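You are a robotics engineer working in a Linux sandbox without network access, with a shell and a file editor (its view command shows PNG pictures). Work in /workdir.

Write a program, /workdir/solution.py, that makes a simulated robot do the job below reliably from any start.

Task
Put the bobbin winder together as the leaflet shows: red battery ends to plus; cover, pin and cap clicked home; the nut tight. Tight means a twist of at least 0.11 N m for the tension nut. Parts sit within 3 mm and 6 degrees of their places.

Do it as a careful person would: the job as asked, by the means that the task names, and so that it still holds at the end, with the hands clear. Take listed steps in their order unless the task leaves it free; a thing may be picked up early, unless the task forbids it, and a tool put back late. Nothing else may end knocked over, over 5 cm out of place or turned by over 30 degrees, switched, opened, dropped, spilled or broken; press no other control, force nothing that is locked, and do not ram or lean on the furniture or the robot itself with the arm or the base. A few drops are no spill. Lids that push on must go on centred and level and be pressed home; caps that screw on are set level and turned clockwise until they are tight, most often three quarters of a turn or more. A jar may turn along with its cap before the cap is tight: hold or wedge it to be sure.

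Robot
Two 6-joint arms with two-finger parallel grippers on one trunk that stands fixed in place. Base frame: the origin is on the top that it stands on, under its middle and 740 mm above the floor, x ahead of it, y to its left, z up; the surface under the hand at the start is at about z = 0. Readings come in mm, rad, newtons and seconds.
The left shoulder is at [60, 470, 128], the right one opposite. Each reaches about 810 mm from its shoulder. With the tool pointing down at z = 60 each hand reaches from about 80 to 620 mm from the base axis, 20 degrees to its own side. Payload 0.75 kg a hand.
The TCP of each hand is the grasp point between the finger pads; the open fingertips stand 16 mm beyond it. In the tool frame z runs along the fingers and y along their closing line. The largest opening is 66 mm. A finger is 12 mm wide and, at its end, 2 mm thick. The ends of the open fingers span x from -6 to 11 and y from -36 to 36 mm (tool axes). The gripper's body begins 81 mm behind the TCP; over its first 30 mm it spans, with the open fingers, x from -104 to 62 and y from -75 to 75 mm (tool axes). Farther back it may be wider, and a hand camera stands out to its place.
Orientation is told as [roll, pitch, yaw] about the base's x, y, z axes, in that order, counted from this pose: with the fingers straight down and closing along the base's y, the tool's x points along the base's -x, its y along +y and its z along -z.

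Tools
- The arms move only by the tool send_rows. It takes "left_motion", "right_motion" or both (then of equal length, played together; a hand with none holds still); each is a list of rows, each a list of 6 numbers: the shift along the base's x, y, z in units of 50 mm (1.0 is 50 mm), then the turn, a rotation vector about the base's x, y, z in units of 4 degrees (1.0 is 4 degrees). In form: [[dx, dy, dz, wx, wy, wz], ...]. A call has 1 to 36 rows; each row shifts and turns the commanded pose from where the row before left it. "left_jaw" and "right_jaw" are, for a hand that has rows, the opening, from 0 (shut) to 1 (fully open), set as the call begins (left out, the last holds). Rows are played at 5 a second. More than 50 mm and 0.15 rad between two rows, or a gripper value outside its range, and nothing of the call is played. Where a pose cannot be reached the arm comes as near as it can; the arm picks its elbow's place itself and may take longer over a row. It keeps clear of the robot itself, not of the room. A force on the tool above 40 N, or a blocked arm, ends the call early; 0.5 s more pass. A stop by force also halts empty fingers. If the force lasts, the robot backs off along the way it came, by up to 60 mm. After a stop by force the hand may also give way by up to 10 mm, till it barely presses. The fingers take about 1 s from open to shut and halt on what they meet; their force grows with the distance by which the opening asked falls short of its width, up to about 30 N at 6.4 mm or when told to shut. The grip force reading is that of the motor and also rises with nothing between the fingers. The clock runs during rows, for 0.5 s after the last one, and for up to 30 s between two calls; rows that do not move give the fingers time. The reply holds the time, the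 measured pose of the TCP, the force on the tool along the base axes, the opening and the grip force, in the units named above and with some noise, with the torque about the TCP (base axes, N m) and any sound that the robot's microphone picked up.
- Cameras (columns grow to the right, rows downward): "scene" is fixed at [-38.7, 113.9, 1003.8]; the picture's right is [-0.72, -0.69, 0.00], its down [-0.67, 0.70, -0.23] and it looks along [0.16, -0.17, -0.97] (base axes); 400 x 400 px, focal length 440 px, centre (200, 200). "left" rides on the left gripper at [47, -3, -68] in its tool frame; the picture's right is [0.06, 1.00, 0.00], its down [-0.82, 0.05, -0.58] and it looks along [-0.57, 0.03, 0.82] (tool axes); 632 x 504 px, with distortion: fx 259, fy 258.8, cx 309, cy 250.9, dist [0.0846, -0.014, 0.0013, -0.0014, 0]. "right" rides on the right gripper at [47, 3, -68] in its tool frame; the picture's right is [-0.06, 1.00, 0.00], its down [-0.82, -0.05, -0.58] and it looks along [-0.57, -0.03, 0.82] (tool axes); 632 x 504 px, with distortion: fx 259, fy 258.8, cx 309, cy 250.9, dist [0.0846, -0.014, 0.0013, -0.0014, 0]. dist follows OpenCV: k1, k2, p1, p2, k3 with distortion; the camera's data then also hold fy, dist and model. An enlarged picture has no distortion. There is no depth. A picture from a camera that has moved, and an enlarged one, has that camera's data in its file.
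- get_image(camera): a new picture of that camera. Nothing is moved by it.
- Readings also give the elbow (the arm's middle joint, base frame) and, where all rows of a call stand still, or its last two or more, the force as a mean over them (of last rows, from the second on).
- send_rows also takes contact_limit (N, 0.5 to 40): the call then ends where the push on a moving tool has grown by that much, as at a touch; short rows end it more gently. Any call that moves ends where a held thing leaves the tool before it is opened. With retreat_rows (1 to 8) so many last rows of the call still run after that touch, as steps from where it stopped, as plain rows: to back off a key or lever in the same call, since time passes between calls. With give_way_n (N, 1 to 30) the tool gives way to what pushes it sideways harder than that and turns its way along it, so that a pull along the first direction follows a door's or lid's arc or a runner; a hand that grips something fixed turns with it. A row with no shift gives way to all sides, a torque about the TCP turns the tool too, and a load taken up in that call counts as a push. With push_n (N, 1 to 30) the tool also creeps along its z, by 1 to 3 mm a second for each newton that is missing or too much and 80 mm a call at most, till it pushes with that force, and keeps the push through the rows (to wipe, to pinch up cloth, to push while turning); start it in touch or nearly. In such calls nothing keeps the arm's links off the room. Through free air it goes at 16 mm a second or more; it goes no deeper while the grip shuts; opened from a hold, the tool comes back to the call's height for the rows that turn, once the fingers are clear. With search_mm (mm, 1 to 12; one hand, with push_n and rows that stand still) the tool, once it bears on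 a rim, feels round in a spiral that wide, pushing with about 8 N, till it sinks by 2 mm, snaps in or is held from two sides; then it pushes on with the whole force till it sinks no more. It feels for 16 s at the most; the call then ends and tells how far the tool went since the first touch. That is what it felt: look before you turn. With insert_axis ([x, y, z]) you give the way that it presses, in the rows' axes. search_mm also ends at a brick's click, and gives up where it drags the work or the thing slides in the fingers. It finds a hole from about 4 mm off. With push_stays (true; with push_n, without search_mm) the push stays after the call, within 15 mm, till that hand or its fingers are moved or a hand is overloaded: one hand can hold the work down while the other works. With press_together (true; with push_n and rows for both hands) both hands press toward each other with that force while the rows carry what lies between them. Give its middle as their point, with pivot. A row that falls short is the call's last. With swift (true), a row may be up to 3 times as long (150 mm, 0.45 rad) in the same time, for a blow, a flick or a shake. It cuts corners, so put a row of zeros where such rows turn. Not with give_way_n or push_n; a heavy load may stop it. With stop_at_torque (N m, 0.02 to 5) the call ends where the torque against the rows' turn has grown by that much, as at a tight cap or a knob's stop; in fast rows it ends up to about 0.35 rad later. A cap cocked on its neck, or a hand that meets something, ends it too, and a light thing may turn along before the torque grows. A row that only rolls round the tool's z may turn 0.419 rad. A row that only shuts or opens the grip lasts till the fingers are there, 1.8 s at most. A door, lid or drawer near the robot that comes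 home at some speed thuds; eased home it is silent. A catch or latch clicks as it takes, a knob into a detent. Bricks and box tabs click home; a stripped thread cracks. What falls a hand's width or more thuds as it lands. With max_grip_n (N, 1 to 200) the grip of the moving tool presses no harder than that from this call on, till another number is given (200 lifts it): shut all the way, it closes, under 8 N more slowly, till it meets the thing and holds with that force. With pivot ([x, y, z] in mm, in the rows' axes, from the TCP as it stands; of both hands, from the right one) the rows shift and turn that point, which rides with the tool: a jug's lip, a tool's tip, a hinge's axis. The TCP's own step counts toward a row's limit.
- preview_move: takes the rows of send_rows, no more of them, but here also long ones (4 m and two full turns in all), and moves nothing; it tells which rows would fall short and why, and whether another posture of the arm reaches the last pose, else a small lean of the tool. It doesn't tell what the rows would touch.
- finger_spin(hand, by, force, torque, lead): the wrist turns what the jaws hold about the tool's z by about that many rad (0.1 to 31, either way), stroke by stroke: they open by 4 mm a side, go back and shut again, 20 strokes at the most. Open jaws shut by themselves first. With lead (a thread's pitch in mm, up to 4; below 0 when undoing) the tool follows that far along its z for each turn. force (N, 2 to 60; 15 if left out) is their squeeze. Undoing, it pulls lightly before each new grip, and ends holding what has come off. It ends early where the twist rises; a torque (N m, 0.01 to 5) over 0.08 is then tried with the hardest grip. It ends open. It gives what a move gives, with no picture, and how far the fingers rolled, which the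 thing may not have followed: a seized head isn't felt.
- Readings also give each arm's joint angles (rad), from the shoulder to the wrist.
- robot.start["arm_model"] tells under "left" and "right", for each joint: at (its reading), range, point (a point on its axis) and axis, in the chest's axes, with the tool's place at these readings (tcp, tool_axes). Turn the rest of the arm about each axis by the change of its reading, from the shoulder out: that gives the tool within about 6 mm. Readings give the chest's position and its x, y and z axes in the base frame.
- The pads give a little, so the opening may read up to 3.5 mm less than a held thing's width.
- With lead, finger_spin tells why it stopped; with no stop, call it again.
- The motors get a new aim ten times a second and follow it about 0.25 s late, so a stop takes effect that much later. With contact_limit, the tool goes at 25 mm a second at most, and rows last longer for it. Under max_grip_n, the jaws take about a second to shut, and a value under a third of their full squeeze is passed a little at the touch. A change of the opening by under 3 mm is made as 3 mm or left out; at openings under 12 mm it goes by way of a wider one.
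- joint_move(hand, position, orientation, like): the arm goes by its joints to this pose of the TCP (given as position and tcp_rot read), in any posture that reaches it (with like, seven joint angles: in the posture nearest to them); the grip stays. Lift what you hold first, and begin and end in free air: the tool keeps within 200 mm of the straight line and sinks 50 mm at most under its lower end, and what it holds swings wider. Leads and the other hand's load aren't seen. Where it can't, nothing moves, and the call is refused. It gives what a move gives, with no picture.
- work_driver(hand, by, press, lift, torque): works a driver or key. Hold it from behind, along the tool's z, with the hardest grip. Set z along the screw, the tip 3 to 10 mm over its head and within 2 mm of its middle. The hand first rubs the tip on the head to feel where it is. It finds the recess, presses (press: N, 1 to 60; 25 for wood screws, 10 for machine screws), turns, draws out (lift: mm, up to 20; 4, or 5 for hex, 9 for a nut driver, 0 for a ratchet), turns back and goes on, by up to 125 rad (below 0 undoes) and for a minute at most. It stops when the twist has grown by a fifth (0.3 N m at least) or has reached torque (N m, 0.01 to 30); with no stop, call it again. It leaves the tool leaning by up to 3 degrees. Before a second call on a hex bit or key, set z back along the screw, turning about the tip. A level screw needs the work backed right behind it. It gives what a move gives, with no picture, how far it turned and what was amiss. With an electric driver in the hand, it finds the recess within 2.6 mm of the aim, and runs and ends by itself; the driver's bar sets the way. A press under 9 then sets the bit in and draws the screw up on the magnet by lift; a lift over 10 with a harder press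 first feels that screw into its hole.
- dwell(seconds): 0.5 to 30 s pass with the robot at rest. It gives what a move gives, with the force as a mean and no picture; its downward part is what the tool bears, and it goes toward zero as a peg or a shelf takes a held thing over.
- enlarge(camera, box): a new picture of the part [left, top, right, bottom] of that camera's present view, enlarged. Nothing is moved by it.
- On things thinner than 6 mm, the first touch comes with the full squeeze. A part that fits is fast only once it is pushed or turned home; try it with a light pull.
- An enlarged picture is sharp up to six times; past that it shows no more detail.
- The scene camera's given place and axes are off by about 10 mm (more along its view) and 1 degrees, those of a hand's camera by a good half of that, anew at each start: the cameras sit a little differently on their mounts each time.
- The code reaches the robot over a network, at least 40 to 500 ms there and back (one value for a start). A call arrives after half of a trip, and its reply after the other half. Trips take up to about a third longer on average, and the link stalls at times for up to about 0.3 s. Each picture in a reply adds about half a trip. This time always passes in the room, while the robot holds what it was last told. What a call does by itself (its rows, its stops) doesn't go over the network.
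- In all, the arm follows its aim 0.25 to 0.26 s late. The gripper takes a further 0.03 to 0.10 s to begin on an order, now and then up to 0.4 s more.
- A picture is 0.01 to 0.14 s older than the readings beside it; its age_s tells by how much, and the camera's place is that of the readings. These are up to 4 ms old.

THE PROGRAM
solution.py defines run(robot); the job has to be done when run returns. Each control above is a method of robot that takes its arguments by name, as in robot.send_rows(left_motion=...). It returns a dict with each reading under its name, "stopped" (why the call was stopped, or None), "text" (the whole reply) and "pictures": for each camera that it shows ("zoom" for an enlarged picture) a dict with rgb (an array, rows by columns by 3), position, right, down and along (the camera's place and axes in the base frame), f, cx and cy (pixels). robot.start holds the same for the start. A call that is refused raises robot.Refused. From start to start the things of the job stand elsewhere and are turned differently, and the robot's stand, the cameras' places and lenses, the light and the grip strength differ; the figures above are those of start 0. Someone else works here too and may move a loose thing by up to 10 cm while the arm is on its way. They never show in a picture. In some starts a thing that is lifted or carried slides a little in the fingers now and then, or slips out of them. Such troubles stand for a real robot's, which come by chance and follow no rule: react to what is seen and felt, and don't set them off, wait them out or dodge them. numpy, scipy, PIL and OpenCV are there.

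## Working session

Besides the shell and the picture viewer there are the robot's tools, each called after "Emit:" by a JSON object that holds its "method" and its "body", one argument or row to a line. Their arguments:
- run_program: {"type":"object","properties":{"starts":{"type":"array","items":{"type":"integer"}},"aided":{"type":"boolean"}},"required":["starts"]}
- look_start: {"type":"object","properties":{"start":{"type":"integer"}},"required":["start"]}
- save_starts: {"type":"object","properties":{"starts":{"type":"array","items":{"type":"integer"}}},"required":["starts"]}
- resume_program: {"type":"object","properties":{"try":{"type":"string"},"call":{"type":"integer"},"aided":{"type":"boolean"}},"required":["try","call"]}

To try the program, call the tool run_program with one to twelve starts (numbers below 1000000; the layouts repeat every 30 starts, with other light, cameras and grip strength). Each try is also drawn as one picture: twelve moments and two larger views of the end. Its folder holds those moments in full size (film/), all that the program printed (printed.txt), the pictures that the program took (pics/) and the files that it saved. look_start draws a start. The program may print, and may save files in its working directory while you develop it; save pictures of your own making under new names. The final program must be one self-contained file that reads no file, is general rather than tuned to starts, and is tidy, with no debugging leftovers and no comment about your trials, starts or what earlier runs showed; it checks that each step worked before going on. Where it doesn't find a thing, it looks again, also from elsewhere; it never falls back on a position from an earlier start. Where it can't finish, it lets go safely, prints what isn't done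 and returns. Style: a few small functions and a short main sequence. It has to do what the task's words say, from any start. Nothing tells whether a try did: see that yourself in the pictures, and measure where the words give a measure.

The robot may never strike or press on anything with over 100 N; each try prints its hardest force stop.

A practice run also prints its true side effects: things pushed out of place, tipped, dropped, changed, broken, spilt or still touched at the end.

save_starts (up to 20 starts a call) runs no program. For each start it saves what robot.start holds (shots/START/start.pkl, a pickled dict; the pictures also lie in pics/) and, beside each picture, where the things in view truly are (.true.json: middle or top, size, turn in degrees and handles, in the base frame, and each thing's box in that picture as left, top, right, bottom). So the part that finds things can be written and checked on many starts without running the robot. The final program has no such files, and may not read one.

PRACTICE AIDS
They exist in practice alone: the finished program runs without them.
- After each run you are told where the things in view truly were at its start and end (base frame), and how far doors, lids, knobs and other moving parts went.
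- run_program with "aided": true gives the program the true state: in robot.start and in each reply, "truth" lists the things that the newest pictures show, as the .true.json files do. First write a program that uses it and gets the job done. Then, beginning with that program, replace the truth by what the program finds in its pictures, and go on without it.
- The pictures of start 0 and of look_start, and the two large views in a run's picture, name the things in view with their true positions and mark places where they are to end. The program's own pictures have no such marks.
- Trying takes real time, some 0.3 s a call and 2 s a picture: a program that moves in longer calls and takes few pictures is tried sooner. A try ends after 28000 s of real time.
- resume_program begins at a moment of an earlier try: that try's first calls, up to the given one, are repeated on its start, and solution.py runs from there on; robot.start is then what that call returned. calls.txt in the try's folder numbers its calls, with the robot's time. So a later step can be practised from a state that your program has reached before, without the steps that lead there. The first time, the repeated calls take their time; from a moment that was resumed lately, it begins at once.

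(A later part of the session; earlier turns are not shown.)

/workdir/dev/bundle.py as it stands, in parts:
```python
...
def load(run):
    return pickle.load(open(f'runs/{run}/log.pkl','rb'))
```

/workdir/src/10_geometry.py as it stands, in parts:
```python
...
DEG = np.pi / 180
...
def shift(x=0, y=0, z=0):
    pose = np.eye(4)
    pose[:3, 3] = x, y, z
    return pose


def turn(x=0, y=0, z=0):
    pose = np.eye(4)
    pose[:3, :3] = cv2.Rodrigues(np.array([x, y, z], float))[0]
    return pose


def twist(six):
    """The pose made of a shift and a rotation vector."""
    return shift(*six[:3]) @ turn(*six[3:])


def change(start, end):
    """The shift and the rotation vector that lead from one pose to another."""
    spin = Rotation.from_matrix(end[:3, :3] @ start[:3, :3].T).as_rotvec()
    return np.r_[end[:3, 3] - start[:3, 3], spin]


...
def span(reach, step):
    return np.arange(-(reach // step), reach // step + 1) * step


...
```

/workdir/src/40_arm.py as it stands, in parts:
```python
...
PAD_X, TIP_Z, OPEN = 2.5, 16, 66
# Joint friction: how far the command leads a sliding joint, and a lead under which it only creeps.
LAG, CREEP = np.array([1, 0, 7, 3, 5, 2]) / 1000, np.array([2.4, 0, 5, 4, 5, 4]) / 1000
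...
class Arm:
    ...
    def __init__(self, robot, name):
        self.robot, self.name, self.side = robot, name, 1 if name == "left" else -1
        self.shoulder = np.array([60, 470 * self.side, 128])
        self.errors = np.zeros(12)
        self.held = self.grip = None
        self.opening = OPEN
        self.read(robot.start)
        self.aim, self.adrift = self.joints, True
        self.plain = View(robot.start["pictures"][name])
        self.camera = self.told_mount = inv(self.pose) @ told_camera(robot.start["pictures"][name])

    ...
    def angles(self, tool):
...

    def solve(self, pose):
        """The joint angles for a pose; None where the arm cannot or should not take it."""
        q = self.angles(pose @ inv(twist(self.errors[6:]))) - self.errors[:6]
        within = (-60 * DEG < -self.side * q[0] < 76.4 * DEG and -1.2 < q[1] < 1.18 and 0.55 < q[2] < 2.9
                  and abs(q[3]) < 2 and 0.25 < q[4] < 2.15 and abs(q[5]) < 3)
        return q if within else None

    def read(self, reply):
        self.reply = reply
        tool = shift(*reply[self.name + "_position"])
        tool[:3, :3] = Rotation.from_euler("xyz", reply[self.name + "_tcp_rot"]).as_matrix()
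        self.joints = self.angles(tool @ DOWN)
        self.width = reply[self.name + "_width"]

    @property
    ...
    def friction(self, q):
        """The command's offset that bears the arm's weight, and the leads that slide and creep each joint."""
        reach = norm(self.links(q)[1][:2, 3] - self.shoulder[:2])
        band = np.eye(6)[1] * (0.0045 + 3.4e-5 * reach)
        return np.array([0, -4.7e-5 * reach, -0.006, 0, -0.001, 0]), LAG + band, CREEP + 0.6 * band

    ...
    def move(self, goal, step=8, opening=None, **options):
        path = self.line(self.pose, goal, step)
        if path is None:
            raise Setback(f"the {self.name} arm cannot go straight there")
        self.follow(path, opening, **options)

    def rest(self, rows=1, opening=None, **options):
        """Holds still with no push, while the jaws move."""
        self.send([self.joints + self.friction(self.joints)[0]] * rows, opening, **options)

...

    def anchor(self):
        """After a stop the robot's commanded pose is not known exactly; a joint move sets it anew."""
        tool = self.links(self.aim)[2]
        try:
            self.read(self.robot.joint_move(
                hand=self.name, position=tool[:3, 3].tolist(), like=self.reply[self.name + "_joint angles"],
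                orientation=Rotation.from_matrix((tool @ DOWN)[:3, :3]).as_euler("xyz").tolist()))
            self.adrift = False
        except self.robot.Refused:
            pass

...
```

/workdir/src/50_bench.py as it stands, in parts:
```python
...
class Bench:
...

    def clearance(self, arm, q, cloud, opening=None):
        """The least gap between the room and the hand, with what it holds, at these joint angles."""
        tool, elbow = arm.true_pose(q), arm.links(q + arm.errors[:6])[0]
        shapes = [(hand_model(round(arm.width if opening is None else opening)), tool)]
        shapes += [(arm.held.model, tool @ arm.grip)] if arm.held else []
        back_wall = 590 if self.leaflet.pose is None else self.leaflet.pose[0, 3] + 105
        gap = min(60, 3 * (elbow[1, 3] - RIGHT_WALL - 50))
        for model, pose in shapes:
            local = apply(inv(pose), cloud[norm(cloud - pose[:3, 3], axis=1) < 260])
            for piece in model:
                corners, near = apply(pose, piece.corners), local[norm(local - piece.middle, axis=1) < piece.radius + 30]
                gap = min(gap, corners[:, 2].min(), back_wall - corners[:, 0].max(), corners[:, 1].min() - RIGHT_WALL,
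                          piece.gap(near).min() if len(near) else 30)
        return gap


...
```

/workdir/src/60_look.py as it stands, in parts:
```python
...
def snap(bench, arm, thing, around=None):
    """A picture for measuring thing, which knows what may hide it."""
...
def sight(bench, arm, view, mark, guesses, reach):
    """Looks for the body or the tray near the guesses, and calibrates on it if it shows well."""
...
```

```bash
cd /workdir; cat src/60_look.py src/dev_common.py src/dev_t1.py; cat tools/build.sh
```

```text
# ---------------------------------------------------------------- looking

def snap(bench, arm, thing, around=None):
    """A picture for measuring thing, which knows what may hide it."""
    view = arm.picture(around)
    view.screens += [(other.model, other.pose) for other in bench.standing(thing)]
    if arm.held not in (None, thing):
        view.screens.append((arm.held.model, arm.pose @ arm.grip))
    return view


def surroundings(thing, pose, margin):
    return np.vstack([apply(pose, thing.corners) + margin * way for way in np.r_[np.eye(3)[:2], -np.eye(3)[:2]]])


def candidates(view, thing, poses, reach, step, count):
    """The likeliest poses among those given, each shifted over the table by up to reach."""
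    shifts, found = grid(span(reach, step), span(reach, step), [0]), []
    for pose in poses:
        scores = sweep(view, thing.model, pose, shifts, 0.7 * step)
        for _ in range(2):
            best = scores.argmax()
            found.append((scores[best], shift(*shifts[best]) @ pose))
            scores[norm(shifts - shifts[best], axis=1) < max(8, 3 * step)] = -1
    return [pose for _, pose in sorted(found, key=lambda pair: -pair[0])[:count]]


def calibrate_camera(arm):
    """Finds the camera's true place on the hand from the open fingers."""
    fingers = finger_model(arm.width)
    views = [arm.picture(), arm.picture(apply(arm.pose, grid((-20, 20), (-55, 55), (-5, 20))))]
    for view in views:
        view.eye, view.screens = arm.told_mount, []
    shifts = grid(span(14, 1), span(12, 1), span(18, 2))
    guess = shift(*shifts[sweep(views[0], fingers, np.eye(4), shifts, 1).argmax()])
    pose, quality, _ = fit(views, fingers, guess, (3, 3, 4, 0.006, 0.006, 0.006))
    arm.camera = inv(pose) @ arm.told_mount
    return quality > 0.5


def calibrate_joints(bench):
    """Fits the arms' joint errors, and the places of body and tray, to all sightings of these two."""
    arms, marks = (bench.left, bench.right), [t for t in (bench.body, bench.tray) if t.pose is not None]
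    doubt = np.tile([0.03, 0.02, 0.02, 0.05, 0.04, 0.05, 0.7, 0.7, 0.7, 0.005, 0.005, 0.005], 2)

    def misses(x):
        for arm, errors in zip(arms, np.split(x[:24] * doubt, 2)):
            arm.errors = errors
        for mark, (a, b, yaw) in zip(marks, x[24:].reshape(-1, 3)):
            mark.pose = shift(a, b) @ turn(z=yaw / 100)
        return np.concatenate([x[:24]] + [weight @ change(np.eye(4), inv(arm.true_pose(q) @ seen) @ mark.pose)
                                          for arm, q, mark, seen, weight in bench.sightings])

    start = np.r_[np.r_[arms[0].errors, arms[1].errors] / doubt,
                  np.ravel([(*mark.pose[:2, 3], yaw_of(mark.pose) * 100) for mark in marks])]
    misses(least_squares(misses, start, loss="soft_l1", f_scale=2, max_nfev=15).x)


def sight(bench, arm, view, mark, guesses, reach):
    """Looks for the body or the tray near the guesses, and calibrates on it if it shows well."""
    doubt = (20, 20, 20, 0.1, 0.1, 0.1)
    tries = [fit([view], mark.model, pose, doubt, (12, 8, 5, 3)) for pose in candidates(view, mark, guesses, reach, 3, 4)]
    pose, quality, information = fit([view], mark.model, max(tries, key=lambda t: t[1])[0], doubt, (4, 2, 2))
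    if quality < 0.55:
        return False
    spread = inv(information) + np.diag(np.repeat([0.4, 0.002], 3) ** 2)
    seen = arm.camera @ inv(view.eye) @ pose
    bench.sightings.append((arm, view.joints, mark, seen, inv(np.linalg.cholesky(spread))))
    mark.pose = pose if mark.pose is None else mark.pose
    calibrate_joints(bench)
    return True


def viewpoint(bench, arm, point, yaw, height):
    """A pose near the given yaw and height from which the camera has point in free view, or None."""
    cloud = bench.cloud()
    for ahead, turned, lean in sorted(itertools.product((0, 40, -40, 80, 130), (0, 0.4, -0.4), (0, 0.25, 0.5)),
                                      key=lambda o: abs(o[0]) / 100 + abs(o[1]) + 2 * o[2]):
        pose = shift(*point[:2]) @ turn(z=yaw + turned) @ turn(y=-lean) @ shift(15 - ahead, 0, height) @ DOWN
        q = arm.solve(pose)
        if q is not None and bench.clearance(arm, q, cloud, OPEN) > 25:
            return pose
    return None


def study(bench, arm, mark, yaws, height):
    """Calibrates the arm on views of the body or the tray from several sides."""
    for k, yaw in enumerate(yaws):
        heading = np.arctan2(*(mark.pose[1::-1, 3] - arm.shoulder[1::-1]))
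        pose = viewpoint(bench, arm, mark.pose[:3, 3], heading + yaw, height + 40 * (k % 2))
        if pose is not None:
            travel(bench, arm, pose)
            known = sum(sighting[0] is arm for sighting in bench.sightings)
            turns = (0,) if known > 1 else span(4 * DEG, 2 * DEG)
            sight(bench, arm, snap(bench, arm, mark), mark, [mark.pose @ turn(z=a) for a in turns], 21 if known > 1 else 48)


def measure(bench, arm, thing, reach=12):
    """Measures a loose part that should lie within reach of where it was; returns how well it fitted."""
    view = snap(bench, arm, thing, surroundings(thing, thing.pose, reach))
    spin = 0.001 if thing.symmetry == "round" else 0.1
    tries = [fit([view], thing.model, pose, (3, 3, 1, 0.02, 0.02, spin), (8, 5, 3, 2))
             for pose in candidates(view, thing, [thing.pose], reach, 1, 2)]
    pose, quality, _ = max(tries, key=lambda t: t[1])
    if quality > 0.4:
        thing.pose = pose
    return quality


def measure_held(bench, arm):
    """Measures how the held part sits between the fingers."""
    thing = arm.held
    view = snap(bench, arm, thing, surroundings(thing, arm.pose @ arm.grip, 8))
    pose, quality, _ = fit([view], thing.model, arm.pose @ arm.grip, (1.5, 0.3, 1, 0.01, 0.04, 0.005), (12, 8, 5, 3, 2))
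    if quality > 0.3:
        arm.grip = inv(arm.pose) @ pose
    return quality


def measure_body(bench, arm, point):
    """Measures the body, most closely around that point of it."""
    body = bench.body
    views = [snap(bench, arm, body), snap(bench, arm, body, apply(body.pose, point) + grid((-45, 45), (-45, 45), [0]))]
    guess = candidates(views[0], body, [body.pose], 12, 2, 1)[0]
    pose, quality, _ = fit(views, body.model, guess, (4, 4, 1.5, 0.004, 0.004, 0.03), (8, 5, 3, 2, 2))
    if quality > 0.4:
        bench.put(body, pose)
    return quality


# ================================================================ dev only
import pickle, time, sys
np.set_printoptions(precision=2, suppress=True, linewidth=200)
SHOT = [0]
def overlay(view, items, label=''):
    im = np.ascontiguousarray(view.raw[..., ::-1]).copy()
    im = (255 * (im / 255.) ** .8).astype(np.uint8)
    for model, pose, col in items:
        rows = outline(view, model, pose, 5)
        P = apply(pose, rows[:, :3]); ok = view.shows(P)
        for u in view.project(P[ok]): cv2.circle(im, tuple(np.round(u * 8).astype(int)), 5, col, -1, cv2.LINE_AA, 3)
    cv2.putText(im, label, (5, 18), 0, .55, (0, 255, 255), 1, cv2.LINE_AA)
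    return im
_vi = View.__init__
def vi(self, picture): _vi(self, picture); self.raw = np.asarray(picture['rgb']); self.truth = None
View.__init__ = vi
FITS = []
_fit = fit
def fit(views, model, guess, doubt, *a, **k):
    r = _fit(views, model, guess, doubt, *a, **k); FITS.append((views, model, guess, r)); return r
def traced(name):
    f = globals()[name]
    def g(*a, **k):
        FITS.clear(); t = time.time(); r = f(*a, **k)
        if FITS:
            views, model, guess, (pose, q, H) = FITS[-1] if name in ('sight',) else max(FITS, key=lambda x: x[3][1])
            th = [x for x in a if isinstance(x, Thing)]; arm = [x for x in a if isinstance(x, Arm)][0]
            th = th[0].name if th else arm.held.name if name == 'measure_held' else ''
            SHOT[0] += 1; d = change(np.eye(4), inv(guess) @ pose); d[3:] /= DEG
            print(f'  [{SHOT[0]:03d}] {name} {arm.name[0]} {th} q={q:.2f} at {pose[:3, 3].round(1)} tilt {np.degrees(np.arccos(min(1, pose[2, 2]))):.1f} d={d.round(1)} {time.time() - t:.1f}s')
            cv2.imwrite(f'f{SHOT[0]:03d}.jpg', overlay(views[-1], [(model, pose, (255, 0, 255))], f'{SHOT[0]} {name} {th} {q:.2f}'))
        return r
    globals()[name] = g
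for n in ('calibrate_camera', 'sight', 'measure', 'measure_held', 'measure_body'): traced(n)
_read = Arm.read
def read(self, reply):
    _read(self, reply)
    extra = [l for l in reply.get('text', '').split('\n') if not l.startswith(('left', 'right', 'chest', 'time_s', 'stops so far')) or 'short' in l]
    if extra and reply is not self.robot.start: print('    !', self.name[0], round(reply['time_s']), extra)
Arm.read = read
def truth_of(robot, name, k=0):
    t = [t for t in robot.start['truth'] if name in t['name']]
    return t[k] if len(t) > k else None
def from_truth(bench, robot):
    for th, n in (bench.body, 'winder body'), (bench.tray, 'tray'), (bench.leaflet, 'leaflet'):
        t = truth_of(robot, n); th.pose = shift(*t['centre'][:2]) @ turn(z=t['yaw'] * DEG)
def parts_from_truth(bench, robot):
    t = truth_of(robot, 'tray'); D = bench.tray.pose @ inv(shift(*t['centre'][:2]) @ turn(z=t['yaw'] * DEG))
    for name, at in TRAY_PLACES.items(): bench.things[name].pose = bench.tray.pose @ shift(*at)
    for name, n in ('cover', 'cover'), ('spool', 'thread'), ('cap', 'cap'), ('spring', 'spring'), ('nut', 'nut'):
        t = truth_of(robot, n); th = bench.things[name]
        if t: th.pose = D @ shift(*t['centre']) @ shift(z=-th.height / 2) @ turn(z=t['yaw'] * DEG)
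def begin(robot):
    bench = Bench(robot); from_truth(bench, robot)
    for arm in bench.right, bench.left:
        park(bench, arm); arm.rest(2, OPEN); calibrate_camera(arm); print(arm.camera[:3, 3])
    study(bench, bench.right, bench.tray, (0, -1.2, 1.2, -.5, 2, -2), 150); study(bench, bench.right, bench.body, (0,), 150); park(bench, bench.right)
    study(bench, bench.left, bench.body, (0, -1.2, 1.2, 2, -2), 150); study(bench, bench.left, bench.tray, (0, .8), 150)
    for arm in bench.right, bench.left: print(arm.errors[:6] / DEG, arm.errors[6:9], arm.errors[9:] / DEG)
    print(bench.body.pose[:2, 3], yaw_of(bench.body.pose) / DEG, bench.tray.pose[:2, 3], yaw_of(bench.tray.pose) / DEG)
    parts_from_truth(bench, robot)
    return bench
def run(robot):
    bench = begin(robot); arm = bench.left; D = []
    spot = bench.body.pose @ shift(-60, -40, DECK)
    at = lambda h: shift(*spot[:3, 3]) @ shift(z=16 + h) @ turn(z=-1) @ DOWN
    travel(bench, arm, at(30), 0); measure_body(bench, arm, (-60, -40, DECK)); spot = bench.body.pose @ shift(-60, -40, DECK)
    rng = np.random.default_rng(1)
    for i in range(6):
        S = shift(*rng.uniform(-3, 3, 2)); arm.move(S @ at(20)); arm.move(S @ at(8)); e0 = change(S @ at(8), arm.pose); t0 = arm.reply['time_s']
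        arm.settle(S @ at(8), (0, 0, 16)); e1 = change(S @ at(8), arm.pose); t1 = arm.reply['time_s']; arm.move(S @ at(2), 1.5)
        print('settle', e0[:3], e1[:3], round(t1 - t0), change(S @ at(2), arm.pose)[:3])
    for h in (1, 0, -1, -2, -3, -4, -6):
        arm.move(at(h), 1); print(h, change(at(0), arm.pose)[:3], arm.reply['left_force'])
    q0 = arm.joints; base = q0 + arm.friction(q0)[0]
    for d in ((0, 40, 0, 0, 0, 0), (0, 60, 20, 0, 0, 0), (0, 60, 40, 0, 0, 0), (0, 90, 40, 0, 0, 0), (0, 90, 60, 0, 0, 0), (0, 90, 60, 0, 20, 0), (0, 90, 60, 0, -20, 0), (10, 90, 60, 0, 0, 0), (-10, 90, 60, 0, 0, 0), (0, 90, 60, 20, 0, 0), (0, 90, 60, -20, 0, 0), (0, 40, 20, 0, 0, 0)):
        arm.send(list(np.linspace(arm.aim, base + np.array(d) / 1000, 4)[1:]) + [base + np.array(d) / 1000] * 4)
        print(d, ((arm.aim - arm.joints - base + q0) * 1000).round(), change(at(0), arm.pose)[:3], arm.reply['left_mean force'], arm.reply['left_wrist_torque'])
        D.append((arm.joints, arm.aim - arm.joints - base + q0, arm.reply['left_mean force'], arm.reply['left_wrist_torque']))
        if d == (0, 90, 60, 0, 0, 0): B = bench.body.pose; measure_body(bench, arm, (-60, -40, DECK)); bench.body.pose = B
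    pickle.dump(D, open('data.pkl', 'wb'))
    arm.move(at(30))
#!/bin/bash
# build.sh [dev tail]: joins src/[0-9]*.py (and the dev files) into solution.py
cd /workdir
if [ -n "$1" ]; then cat src/[0-9]*.py src/dev_common.py src/dev_$1.py > solution.py; else cat src/[0-9]*.py > solution.py; fi
python -m py_compile solution.py && wc -l solution.py
```

View /workdir/start0/pics/000_scene.png

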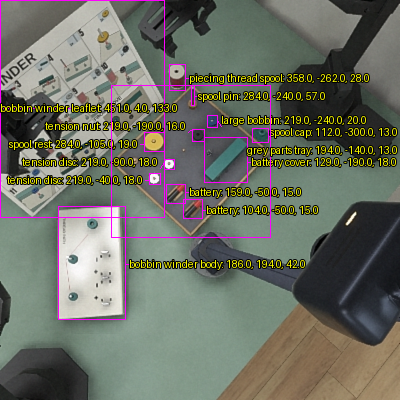

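```bash
cd /workdir; ls runs; ls shots/17 shots/17/pics; python - <<'E'
import json
t=json.load(open('shots/17/pics/000_scene.true.json'))
print(json.dumps(t)[:3000])
E
cat runs/018_start17/printed.txt | head -60
```

```text
003_start5
004_start8
005_start7
006_start26
007_start26
008_start24
009_start10
009_start17
009_start23
010_start0
010_start1
011_start0
012_start6
013_start6
014_start14
014_start6
015_start14
016_start8
017_start6
018_start17
shots/17:
pics
start.pkl

shots/17/pics:
000_left.json
000_left.png
000_left.true.json
000_right.json
000_right.png
000_right.true.json
000_scene.json
000_scene.png
000_scene.true.json
{"time_s": 0.0, "things": [{"name": "bobbin winder body", "centre": [267.0, 165.0, 42.0], "size": [240.0, 140.0, 84.0], "yaw": -125.0, "tilt": 0, "foot_top_z": [0.0, 84.0], "box": [65, 225, 176, 288]}, {"name": "battery", "centre": [240.0, -54.0, 15.0], "size": [14.0, 14.0, 50.0], "yaw": 132.0, "tilt": 90, "foot_top_z": [8.0, 22.0], "box": [197, 206, 217, 222]}, {"name": "battery", "centre": [185.0, -54.0, 15.0], "size": [14.0, 14.0, 50.0], "yaw": 132.0, "tilt": 90, "foot_top_z": [8.0, 22.0], "box": [211, 224, 231, 241]}, {"name": "spool rest", "centre": [366.0, -107.0, 19.0], "size": [46.0, 46.0, 7.0], "yaw": -89.0, "tilt": 0, "foot_top_z": [15.0, 22.0], "box": [187, 153, 206, 171]}, {"name": "piecing thread spool", "centre": [556.0, -239.0, 28.0], "size": [38.0, 38.0, 56.0], "yaw": -170.0, "tilt": 0, "foot_top_z": [0.0, 56.0], "box": [190, 68, 204, 93]}, {"name": "tension disc", "centre": [300.0, -43.0, 18.0], "size": [25.0, 25.0, 4.0], "yaw": -89.0, "tilt": 0, "foot_top_z": [16.0, 20.0], "box": [184, 191, 195, 201]}, {"name": "tension disc", "centre": [301.0, -93.0, 18.0], "size": [25.0, 25.0, 4.0], "yaw": -89.0, "tilt": 0, "foot_top_z": [16.0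, 20.0], "box": [201, 180, 212, 190]}, {"name": "large bobbin", "centre": [302.0, -243.0, 20.0], "size": [25.0, 25.0, 11.0], "yaw": -89.0, "tilt": 0, "foot_top_z": [14.0, 25.0], "box": [251, 147, 261, 158]}, {"name": "battery cover", "centre": [212.0, -194.0, 18.0], "size": [123.0, 29.0, 19.0], "yaw": -89.0, "tilt": 0, "foot_top_z": [8.0, 27.0], "box": [238, 172, 286, 211]}, {"name": "spool pin", "centre": [367.0, -242.0, 57.0], "size": [7.0, 7.0, 98.0], "yaw": -89.0, "tilt": 0, "foot_top_z": [8.0, 106.0], "box": [239, 115, 245, 135]}, {"name": "spool cap", "centre": [411.0, -331.0, 8.0], "size": [40.0, 40.0, 16.0], "yaw": 53.0, "tilt": 0, "foot_top_z": [0.0, 16.0], "box": [250, 101, 265, 115]}, {"name": "tension nut", "centre": [259.0, -149.0, 16.0], "size": [27.0, 27.0, 15.0], "yaw": -168.0, "tilt": 0, "foot_top_z": [8.0, 23.0], "box": [230, 180, 241, 192]}, {"name": "grey parts tray", "centre": [276.0, -143.0, 13.0], "size": [280.0, 260.0, 25.0], "yaw": -89.0, "tilt": 0, "foot_top_z": [0.0, 25.0], "box": [152, 118, 308, 259]}, {"name": "bobbin winder leaflet", "centre": [582.0, 24.0, 133.0], "size": [420.0, 193.0, 265.0], "yaw": -91.0, "tilt": 0, "foot_top_z": [0.0, 265.0], "box": [0, 1, 196, 189]}]}
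  [001] calibrate_camera r  q=1.00 at [-3.6  0.7  9.9] tilt 0.3 d=[ 1.4 -0.3 -2.1 -0.  -0.3  0.1] 3.7s
[ 50.17   2.51 -78.43]
  [002] calibrate_camera l  q=0.99 at [-3.9  1.5 -0.4] tilt 0.4 d=[ 0.1  0.5  1.6 -0.1 -0.4  0.3] 3.1s
[ 50.23  -4.01 -69.27]
  [003] sight r tray q=0.85 at [ 263.  -151.2    0.5] tilt 4.6 d=[ 0.  0. -0. -0.  0.  0.] 0.4s
  [004] sight r tray q=0.93 at [ 274.6 -142.7   -0.2] tilt 0.8 d=[ 0. -0.  0.  0.  0.  0.] 0.5s
  [005] sight r tray q=0.88 at [ 293.7 -151.     0.2] tilt 0.6 d=[-0.1  0.   0.   0.  -0.   0. ] 0.3s
  [006] sight r tray q=0.87 at [ 292.1 -152.     0.1] tilt 0.3 d=[-0.  0. -0. -0. -0. -0.] 0.3s
  [007] sight r tray q=0.83 at [ 291.9 -152.3   -0.1] tilt 0.2 d=[-0.1 -0.   0.  -0.  -0.1 -0. ] 0.3s
  [008] sight r tray q=0.92 at [ 291.9 -152.5   -0.4] tilt 0.2 d=[-0.1 -0.   0.1 -0.  -0.  -0. ] 0.3s
  [009] sight l tray q=0.25 at [ 263.  -170.1    1.6] tilt 1.7 d=[ 0.2  0.   0.1  0.  -0.1  0.1] 0.3s
  [010] sight l tray q=0.88 at [ 266.5 -150.7    2.6] tilt 5.3 d=[-0.  0.  0. -0.  0. -0.] 0.6s
[ 0.03 -0.01 -0.09 -4.01 -2.4  -3.27] [0.78 0.14 0.01] [-0.4  -0.56 -0.03]
[-0.19  1.11  0.17  5.3  -1.38  6.99] [-0.07 -0.01  0.04] [-0.03  0.    0.07]
[-12444.82  18261.96] -36.00191098856503 [ 292.14 -151.87] -91.25681483152707
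Traceback (most recent call last):
  File "solution.py", line 837, in run
    travel(bench, arm, at(30), 0); measure_body(bench, arm, (-60, -40, DECK)); spot = bench.body.pose @ shift(-60, -40, DECK)
    ~~~~~~^^^^^^^^^^^^^^^^^^^^^^^
  File "solution.py", line 629, in travel
    raise Setback(f"out of the {arm.name} arm's reach")
<run_path>.Setback: out of the left arm's reach
```

```bash
cd /workdir; python - <<'E'
import re
s=open('src/60_look.py').read()
s=s.replace('''    arms, marks = (bench.left, bench.right), [t for t in (bench.body, bench.tray) if t.pose is not None]
''','''    arms, marks = (bench.left, bench.right), list({sighting[2]: 0 for sighting in bench.sightings})
''')
s=s.replace('''    mark.pose = pose if mark.pose is None else mark.pose
''','')
s=s.replace('''            turns = (0,) if known > 1 else span(4 * DEG, 2 * DEG)
            sight(bench, arm, snap(bench, arm, mark), mark, [mark.pose @ turn(z=a) for a in turns], 21 if known > 1 else 48)''','''            turns = span(3 * DEG, 3 * DEG) if known > 1 else span(12 * DEG, 3 * DEG)
            sight(bench, arm, snap(bench, arm, mark), mark, [mark.pose @ turn(z=a) for a in turns], 45 if known > 1 else 72)''')
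open('src/60_look.py','w').write(s)
E
tools/build.sh t1
```

```text
851 solution.py
```

Emit:
{"method": "run_program", "body": {
  "starts": [17],
  "aided": true
}}

```text
start 17: the program crashed; ended at 232 s after 110 calls; force stops 1, the hardest at 40 N; side effects: none; picture: runs/019_start17/film.png
truly, at the start (base frame, mm): bobbin winder body middle [267.0, 165.0, 42.0], turned -125.0 degrees; battery middle [240.0, -54.0, 15.0], turned 132.0 degrees; battery middle [185.0, -54.0, 15.0], turned 132.0 degrees; spool rest middle [366.0, -107.0, 19.0], turned -89.0 degrees; piecing thread spool middle [556.0, -239.0, 28.0], turned -170.0 degrees; tension disc middle [300.0, -43.0, 18.0], turned -89.0 degrees; tension disc middle [301.0, -93.0, 18.0], turned -89.0 degrees; large bobbin middle [302.0, -243.0, 20.0], turned -89.0 degrees; battery cover middle [212.0, -194.0, 18.0], turned -89.0 degrees; spool pin middle [367.0, -242.0, 57.0], turned -89.0 degrees; spool cap middle [411.0, -331.0, 8.0], turned 53.0 degrees; tension nut middle [259.0, -149.0, 16.0], turned -168.0 degrees; grey parts tray middle [276.0, -143.0, 13.0], turned -89.0 degrees; bobbin winder leaflet middle [582.0, 24.0, 133.0], turned -91.0 degrees
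truly, at the end (base frame, mm): bobbin winder body middle [267.0, 165.0, 42.0], turned -125.0 degrees; battery middle [240.0, -54.0, 15.0], turned 132.0 degrees; battery middle [185.0, -54.0, 15.0], turned 132.0 degrees; spool rest middle [366.0, -107.0, 19.0], turned -89.0 degrees; piecing thread spool middle [556.0, -239.0, 28.0], turned -170.0 degrees; tension disc middle [300.0, -43.0, 18.0], turned -89.0 degrees; tension disc middle [301.0, -93.0, 18.0], turned -89.0 degrees; tension spring middle [242.0, -110.0, 15.0], turned -174.0 degrees; large bobbin middle [302.0, -243.0, 20.0], turned -89.0 degrees; battery cover middle [212.0, -194.0, 18.0], turned -89.0 degrees; spool pin middle [367.0, -242.0, 57.0], turned -89.0 degrees; spool cap middle [411.0, -331.0, 8.0], turned 53.0 degrees; tension nut middle [259.0, -149.0, 16.0], turned -168.0 degrees; grey parts tray middle [276.0, -143.0, 13.0], turned -89.0 degrees; bobbin winder leaflet middle [582.0, 24.0, 133.0], turned -91.0 degrees
q=0.94 at [292.9 154.9   0.8] tilt 3.1 d=[ 0.  0. -0. -0.  0. -0.] 0.9s
  [012] sight l body q=0.92 at [266.6 167.8   0.3] tilt 0.5 d=[ 0. -0.  0.  0. -0. -0.] 0.5s
  [013] sight l body q=0.94 at [266.1 168.    0.2] tilt 0.3 d=[-0. -0.  0.  0. -0.  0.] 0.5s
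  [014] sight l body q=0.93 at [265.6 167.4   0.4] tilt 0.1 d=[ 0.  0.  0. -0.  0. -0.] 0.5s
  [015] sight l tray q=0.87 at [ 274.9 -140.3   -1. ] tilt 0.3 d=[-0. -0. -0. -0.  0. -0.] 0.7s
  [016] sight l tray q=0.84 at [ 282.8 -138.3   -0.5] tilt 0.3 d=[-0.  0.  0. -0.  0. -0.] 0.7s
[ 2.13  1.   -1.44 -3.92 -2.19 -4.2 ] [ 0.41  0.27 -0.08] [-0.42 -0.5  -0.03]
[-0.15  0.47 -0.31  3.65  1.49  4.3 ] [0.38 0.24 0.32] [-0.13 -0.21  0.03]
[269.   170.18] -123.55767199680089 [ 283.09 -137.99] -88.2431179020731
  [017] measure_body l  q=0.83 at [269.6 170.1   0.4] tilt 0.2 d=[-0.3  0.6  0.4  0.2  0.  -0.1] 3.8s
settle [ 0.13 -0.05  0.71] [ 0.13 -0.05  0.71] 0 [ 0.61 -0.65  0.9 ]
settle [ 0.93 -1.11  1.54] [ 0.1  -0.91  0.32] 29 [ 0.44 -0.69  0.3 ]
settle [ 0.31 -0.99 -0.21] [ 0.05 -0.17  0.02] 8 [ 0.43 -0.54  1.5 ]
settle [-0.9  -1.19 -0.21] [ 0.28 -0.03  0.3 ] 10 [ 0.19 -0.88 -0.75]
settle [-0.07 -0.79  0.18] [-0.36 -0.06  0.49] 8 [ 0.68 -1.09  0.95]
settle [-0.75 -1.36  0.39] [-0.2  -0.5  -0.02] 28 [ 0.67 -0.43 -2.18]
1 [ 0.63 -0.62 -0.28] [4.5, -4.9, -0.7]
0 [ 0.33 -0.53 -0.27] [4.3, -3.6, -1.3]
-1 [ 0.5  -0.86 -0.5 ] [1.5, 0.0, 3.4]
-2 [ 0.5  -1.06 -0.61] [-2.2, 4.7, 9.8]
-3 [ 0.48 -1.07 -0.72] [-3.0, 2.6, 20.4]
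-4 [ 0.48 -1.07 -0.72] [-2.4, 3.5, 19.7]
-6 [ 0.48 -1.07 -0.72] [-3.9, 5.7, 26.6]
(0, 40, 0, 0, 0, 0) [ 0. 40.  0.  0.  0.  0.] [ 0.48 -1.07 -0.72] [-5.2, 6.84, 19.83] [0.09, -0.06, -0.09]
    ! l 232 ['stopped in row 6 (left hand): the force on the tool passed its limit at 40 N (the readings are from after the stop); the commanded pose is now the measured one']
Traceback (most recent call last):
  File "solution.py", line 846, in run
    arm.send(list(np.linspace(arm.aim, base + np.array(d) / 1000, 4)[1:]) + [base + np.array(d) / 1000] * 4)
    ~~~~~~~~^^^^^^^^^^^^^^^^^^^^^^^^^^^^^^^^^^^^^^^^^^^^^^^^^^^^^^^^^^^^^^^^^^^^^^^^^^^^^^^^^^^^^^^^^^^^^^^^
  File "solution.py", line 465, in send
    raise Setback(f"the {self.name} arm was stopped")
<run_path>.Setback: the left arm was stopped
```

```bash
cd /workdir; cat > tools/lay.py <<'E'
import json,sys,numpy as np,glob
sys.path.insert(0,'/workdir')
def truth(s):
    T={}
    for c in ('scene','left','right'):
        for t in json.load(open(f'/workdir/shots/{s}/pics/000_{c}.true.json'))['things']:
            L=T.setdefault(t['name'],[])
            if not any(o['centre']==t['centre'] for o in L): L.append(t)
    return T
if __name__=='__main__':
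  for s in range(30):
    T=truth(s); b=T['bobbin winder body'][0]; a=np.radians(b['yaw']); R=np.array([[np.cos(a),-np.sin(a)],[np.sin(a),np.cos(a)]])
    n=np.array([np.sin(np.radians(75)),np.cos(np.radians(75))])
    out=[]
    for p in (12,36),(68,36),(40,36),(-80,10),(-5,-34),(75,-34):
        w=R@p+b['centre'][:2]; out.append(int(-(w-(60,470))@n))
    print(s,b['centre'][:2],b['yaw'],'need b1 b2 cov sock stud spin',out if max(out)>-10 else '')
E
python tools/lay.py
```

```text
0 [186.0, 194.0] 137.0 need b1 b2 cov sock stud spin [-13, 16, 1, -84, -81, -39]
1 [270.0, 117.0] -158.0 need b1 b2 cov sock stud spin 
2 [256.0, 173.0] -70.0 need b1 b2 cov sock stud spin 
3 [157.0, 205.0] -63.0 need b1 b2 cov sock stud spin [-62, -74, -68, -18, 9, -7]
4 [224.0, 136.0] 20.0 need b1 b2 cov sock stud spin [-80, -136, -108, 8, -69, -149]
5 [305.0, 211.0] -90.0 need b1 b2 cov sock stud spin 
6 [227.0, 104.0] -93.0 need b1 b2 cov sock stud spin 
7 [145.0, 189.0] -93.0 need b1 b2 cov sock stud spin [-39, -22, -31, -43, 21, 46]
8 [190.0, 206.0] 74.0 need b1 b2 cov sock stud spin [-32, -61, -46, -7, -83, -125]
9 [160.0, 220.0] -109.0 need b1 b2 cov sock stud spin [-55, -23, -39, -84, -6, 38]
10 [253.0, 167.0] 40.0 need b1 b2 cov sock stud spin 
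11 [219.0, 117.0] 80.0 need b1 b2 cov sock stud spin 
12 [236.0, 201.0] -172.0 need b1 b2 cov sock stud spin 
13 [184.0, 179.0] -179.0 need b1 b2 cov sock stud spin [-24, 30, 3, -119, -57, 20]
14 [115.0, 215.0] 83.0 need b1 b2 cov sock stud spin [41, 20, 31, 52, -16, -46]
15 [143.0, 203.0] -94.0 need b1 b2 cov sock stud spin [-41, -22, -32, -46, 19, 45]
16 [208.0, 194.0] 43.0 need b1 b2 cov sock stud spin [-65, -114, -89, 3, -83, -153]
17 [267.0, 165.0] -125.0 need b1 b2 cov sock stud spin 
18 [231.0, 109.0] -93.0 need b1 b2 cov sock stud spin 
19 [192.0, 147.0] -84.0 need b1 b2 cov sock stud spin [-77, -68, -73, -66, -11, 1]
20 [217.0, 148.0] 74.0 need b1 b2 cov sock stud spin 
21 [179.0, 196.0] 134.0 need b1 b2 cov sock stud spin [-6, 20, 6, -74, -76, -37]
22 [186.0, 193.0] -89.0 need b1 b2 cov sock stud spin [-82, -68, -75, -79, -18, 1]
23 [208.0, 211.0] -133.0 need b1 b2 cov sock stud spin [-84, -37, -61, -149, -62, 5]
24 [165.0, 171.0] -176.0 need b1 b2 cov sock stud spin [-5, 49, 22, -100, -35, 43]
25 [189.0, 139.0] -114.0 need b1 b2 cov sock stud spin [-59, -24, -41, -97, -15, 34]
26 [236.0, 162.0] -83.0 need b1 b2 cov sock stud spin 
27 [154.0, 189.0] -98.0 need b1 b2 cov sock stud spin [-46, -24, -35, -58, 11, 42]
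28 [266.0, 176.0] -140.0 need b1 b2 cov sock stud spin 
29 [162.0, 147.0] 75.0 need b1 b2 cov sock stud spin [10, -17, -3, 33, -41, -81]
```

```bash
cd /workdir; python - <<'E'
s=open('src/40_arm.py').read()
s=s.replace('''    def solve(self, pose):
        """The joint angles for a pose; None where the arm cannot or should not take it."""
        q = self.angles(pose @ inv(twist(self.errors[6:]))) - self.errors[:6]
        within = (-60 * DEG < -self.side * q[0] < 76.4 * DEG and -1.2 < q[1] < 1.18 and 0.55 < q[2] < 2.9
                  and abs(q[3]) < 2 and 0.25 < q[4] < 2.15 and abs(q[5]) < 3)
        return q if within else None
''','''    def solve(self, pose, spare=0):
        """The joint angles for a pose; None where the arm cannot take it with a share of SPARE left over."""
        q = self.angles(pose @ inv(twist(self.errors[6:]))) - self.errors[:6]
        inward = q * (-self.side, 1, 1, 1, 1, 1)
        return q if ((LOWEST + spare * SPARE < inward) & (inward < HIGHEST - spare * SPARE)).all() else None
''')
s=s.replace('''# Joint friction:''','''LOWEST, HIGHEST = np.array([-60 * DEG, -1.2, 0.45, -2, 0.2, -3]), np.array([76.6 * DEG, 1.18, 2.95, 2, 2.15, 3])
SPARE = np.array([0.014, 0.05, 0.17, 0.1, 0.08, 0.1])
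# Joint friction:''')
s=s.replace('''        self.opening = OPEN
        self.read''','''        self.opening, self.heard = OPEN, ""
        self.read''')
s=s.replace('''        self.width = reply[self.name + "_width"]
''','''        self.width, self.load = reply[self.name + "_width"], reply[self.name + "_force"][2]
        self.heard += reply["text"] if "click" in reply["text"] else ""
''')
s=s.replace('''    def anchor(self):''','''    def lower(self, goal, point, free=0, force=7, step=2.5):
        """Goes down to goal till something bears the hand; above the height free it steers a point of the tool."""
        height, steer = (self.pose @ shift(*point))[2, 3] - (goal @ shift(*point))[2, 3], np.zeros(2)
        idle = None
        for left in np.linspace(height, 0, int(max(height, 0) / step) + 2)[1:]:
            self.move(shift(*steer, left) @ goal, 50)
            idle = self.load if idle is None else idle + 0.3 * min(self.load - idle, 0)
            if self.load - idle > force:
                return True
            if left > free:
                steer = np.clip(steer - 0.5 * change(goal @ shift(*point), self.pose @ shift(*point))[:2], -2.5, 2.5)
        return False

    def feel(self, force, width):
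        """Lets the robot press down and, within width, search for the opening that the held part belongs in."""
        self.rest()
        options = {"search_mm": width, "insert_axis": [0, 0, -1]} if width else {}
        self.read(self.robot.send_rows(**{self.name + "_motion": [[0] * 6] * 10}, push_n=force, **options))
        self.aim, self.adrift = self.joints + self.friction(self.joints)[0], True

    def anchor(self):''')
open('src/40_arm.py','w').write(s)

s=open('src/50_bench.py').read()
s=s.replace('''    def clearance(self, arm, q, cloud, opening=None):
        """The least gap between the room and the hand, with what it holds, at these joint angles."""''','''    def clearance(self, arm, q, cloud, opening=None):
        """The least gap between the room and the hand; with no opening given, as it is and with what it holds."""''')
s=s.replace('''        shapes += [(arm.held.model, tool @ arm.grip)] if arm.held else []''','''        shapes += [(arm.held.model, tool @ arm.grip)] if arm.held and opening is None else []''')
s=s.replace('''                gap = min(gap, corners[:, 2].min(), back_wall''','''                gap = min(gap, corners[:, 2].min() + 30 * (corners[:, 2].min() > -1.5 and tips_down), back_wall''') if False else s
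open('src/50_bench.py','w').write(s)
E
python - <<'E'
import sys; sys.path.insert(0,'/workdir/tools')
from lay import truth
for s in range(30):
    T=truth(s)
    print(s, *[f"{n.split()[-1]}{tuple(int(v) for v in T[n][0]['centre'])}" + (f"t{T[n][0]['tilt']}" if T[n][0]['tilt'] else '') + (f"y{int(T[n][0]['yaw'])}" if 'cover' in n else '') for n in ('piecing thread spool','spool cap','battery cover','tension nut','tension spring') if n in T])
E
```

```text
0 spool(358, -262, 28) cap(112, -300, 13)t16 cover(129, -190, 18)y-90 nut(219, -190, 16)
1 spool(8, -218, 28) cap(146, -50, 8) cover(180, -257, 18)y72 nut(269, -290, 16)
2 spool(543, -291, 28) cap(119, -151, 8) cover(213, -221, 18)y96 nut(252, -170, 16) spring(311, -193, 15)
3 spool(390, -204, 28) cap(257, -21, 18)t5 cover(129, -190, 18)y-90 nut(175, -191, 16)
4 spool(213, -432, 28) cap(271, -250, 16) cover(129, -240, 18)y-90 nut(209, -206, 16)
5 spool(373, -194, 36) cap(423, -7, 14)t18 cover(218, -178, 18)y-101 nut(307, -196, 16) spring(257, -172, 15)
6 spool(377, -16, 28) cap(464, -326, 8) cover(209, -271, 18)y-111 nut(312, -250, 16) spring(276, -239, 15)
7 spool(371, -292, 28) cap(300, 118, 8) cover(129, -190, 18)y-90 nut(219, -190, 16) spring(170, -165, 15)
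8 spool(424, -247, 28) cap(270, -13, 18)t6 cover(129, -190, 18)y-90 nut(192, -194, 16) spring(175, -119, 15)
9 spool(344, -103, 28) cap(313, 10, 15)t24 cover(129, -190, 18)y-90 nut(208, -193, 16)t7
10 spool(483, -273, 28) cap(445, -200, 13)t16 cover(229, -190, 18)y-90 nut(319, -190, 16) spring(339, -152, 15)
11 spool(335, -209, 36) cap(375, -30, 15)t22 cover(182, -225, 18)y-65 nut(247, -208, 16) spring(284, -246, 15)
12 spool(357, -377, 28) cap(327, -11, 18)t7 cover(179, -190, 18)y-90 nut(230, -189, 16) spring(229, -116, 15)
13 spool(4, -113, 28) cap(365, 85, 8) cover(212, -216, 18)y-113 nut(277, -198, 16) spring(289, -130, 15)
14 spool(-21, -93, 28) cap(320, -184, 19) cover(284, -367, 10)y167 nut(153, -171, 16) spring(219, -140, 15)
15 spool(291, -168, 36) cap(294, 105, 8) cover(133, -184, 18)y-93 nut(190, -132, 16)
16 spool(421, -286, 28) cap(34, -173, 8) cover(128, -214, 18)y-111 nut(232, -192, 16) spring(243, -141, 15)
17 spool(556, -239, 28) cap(411, -331, 8) cover(212, -194, 18)y-89 nut(259, -149, 16)
18 spool(384, -275, 36) cap(420, -34, 8) cover(449, -257, 10)y85 nut(277, -271, 16)
19 spool(328, 139, 28) cap(333, -191, 15)t23 cover(127, -196, 18)y-89 nut(217, -194, 16) spring(158, -105, 15)
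20 spool(397, -225, 36) cap(384, -90, 23) cover(528, -352, 10)y52 nut(242, -219, 16) spring(309, -236, 15)
21 spool(284, -185, 36) cap(340, -49, 16)t28 cover(124, -152, 18)y80 nut(219, -196, 16) spring(169, -177, 15)
22 spool(387, -317, 28) cap(342, -14, 21)t7 cover(86, -218, 10)y92 nut(296, -189, 16) spring(270, -124, 15)
23 spool(405, 53, 28) cap(371, -176, 16) cover(218, -195, 18)y-90 nut(308, -195, 16) spring(267, -116, 15)
24 spool(92, -138, 28) cap(334, -40, 23) cover(179, -190, 18)y-90 nut(247, -186, 16) spring(243, -142, 15)
25 spool(292, -244, 36) cap(368, -334, 8) cover(129, -240, 18)y-90 nut(204, -185, 16)t4
26 spool(411, 49, 28) cap(393, 134, 8) cover(30, -150, 10)y94 nut(260, -136, 16) spring(324, -200, 15)
27 spool(298, -364, 28) cap(293, 141, 8) cover(129, -190, 18)y-90 nut(219, -190, 16)
28 spool(440, -28, 28) cap(383, -333, 8) cover(219, -169, 18)y-51 nut(327, -194, 16) spring(307, -142, 15)
29 spool(306, 91, 28) cap(286, -65, 19)t7 cover(134, -252, 18)y-88 nut(243, -231, 16) spring(203, -191, 15)
```

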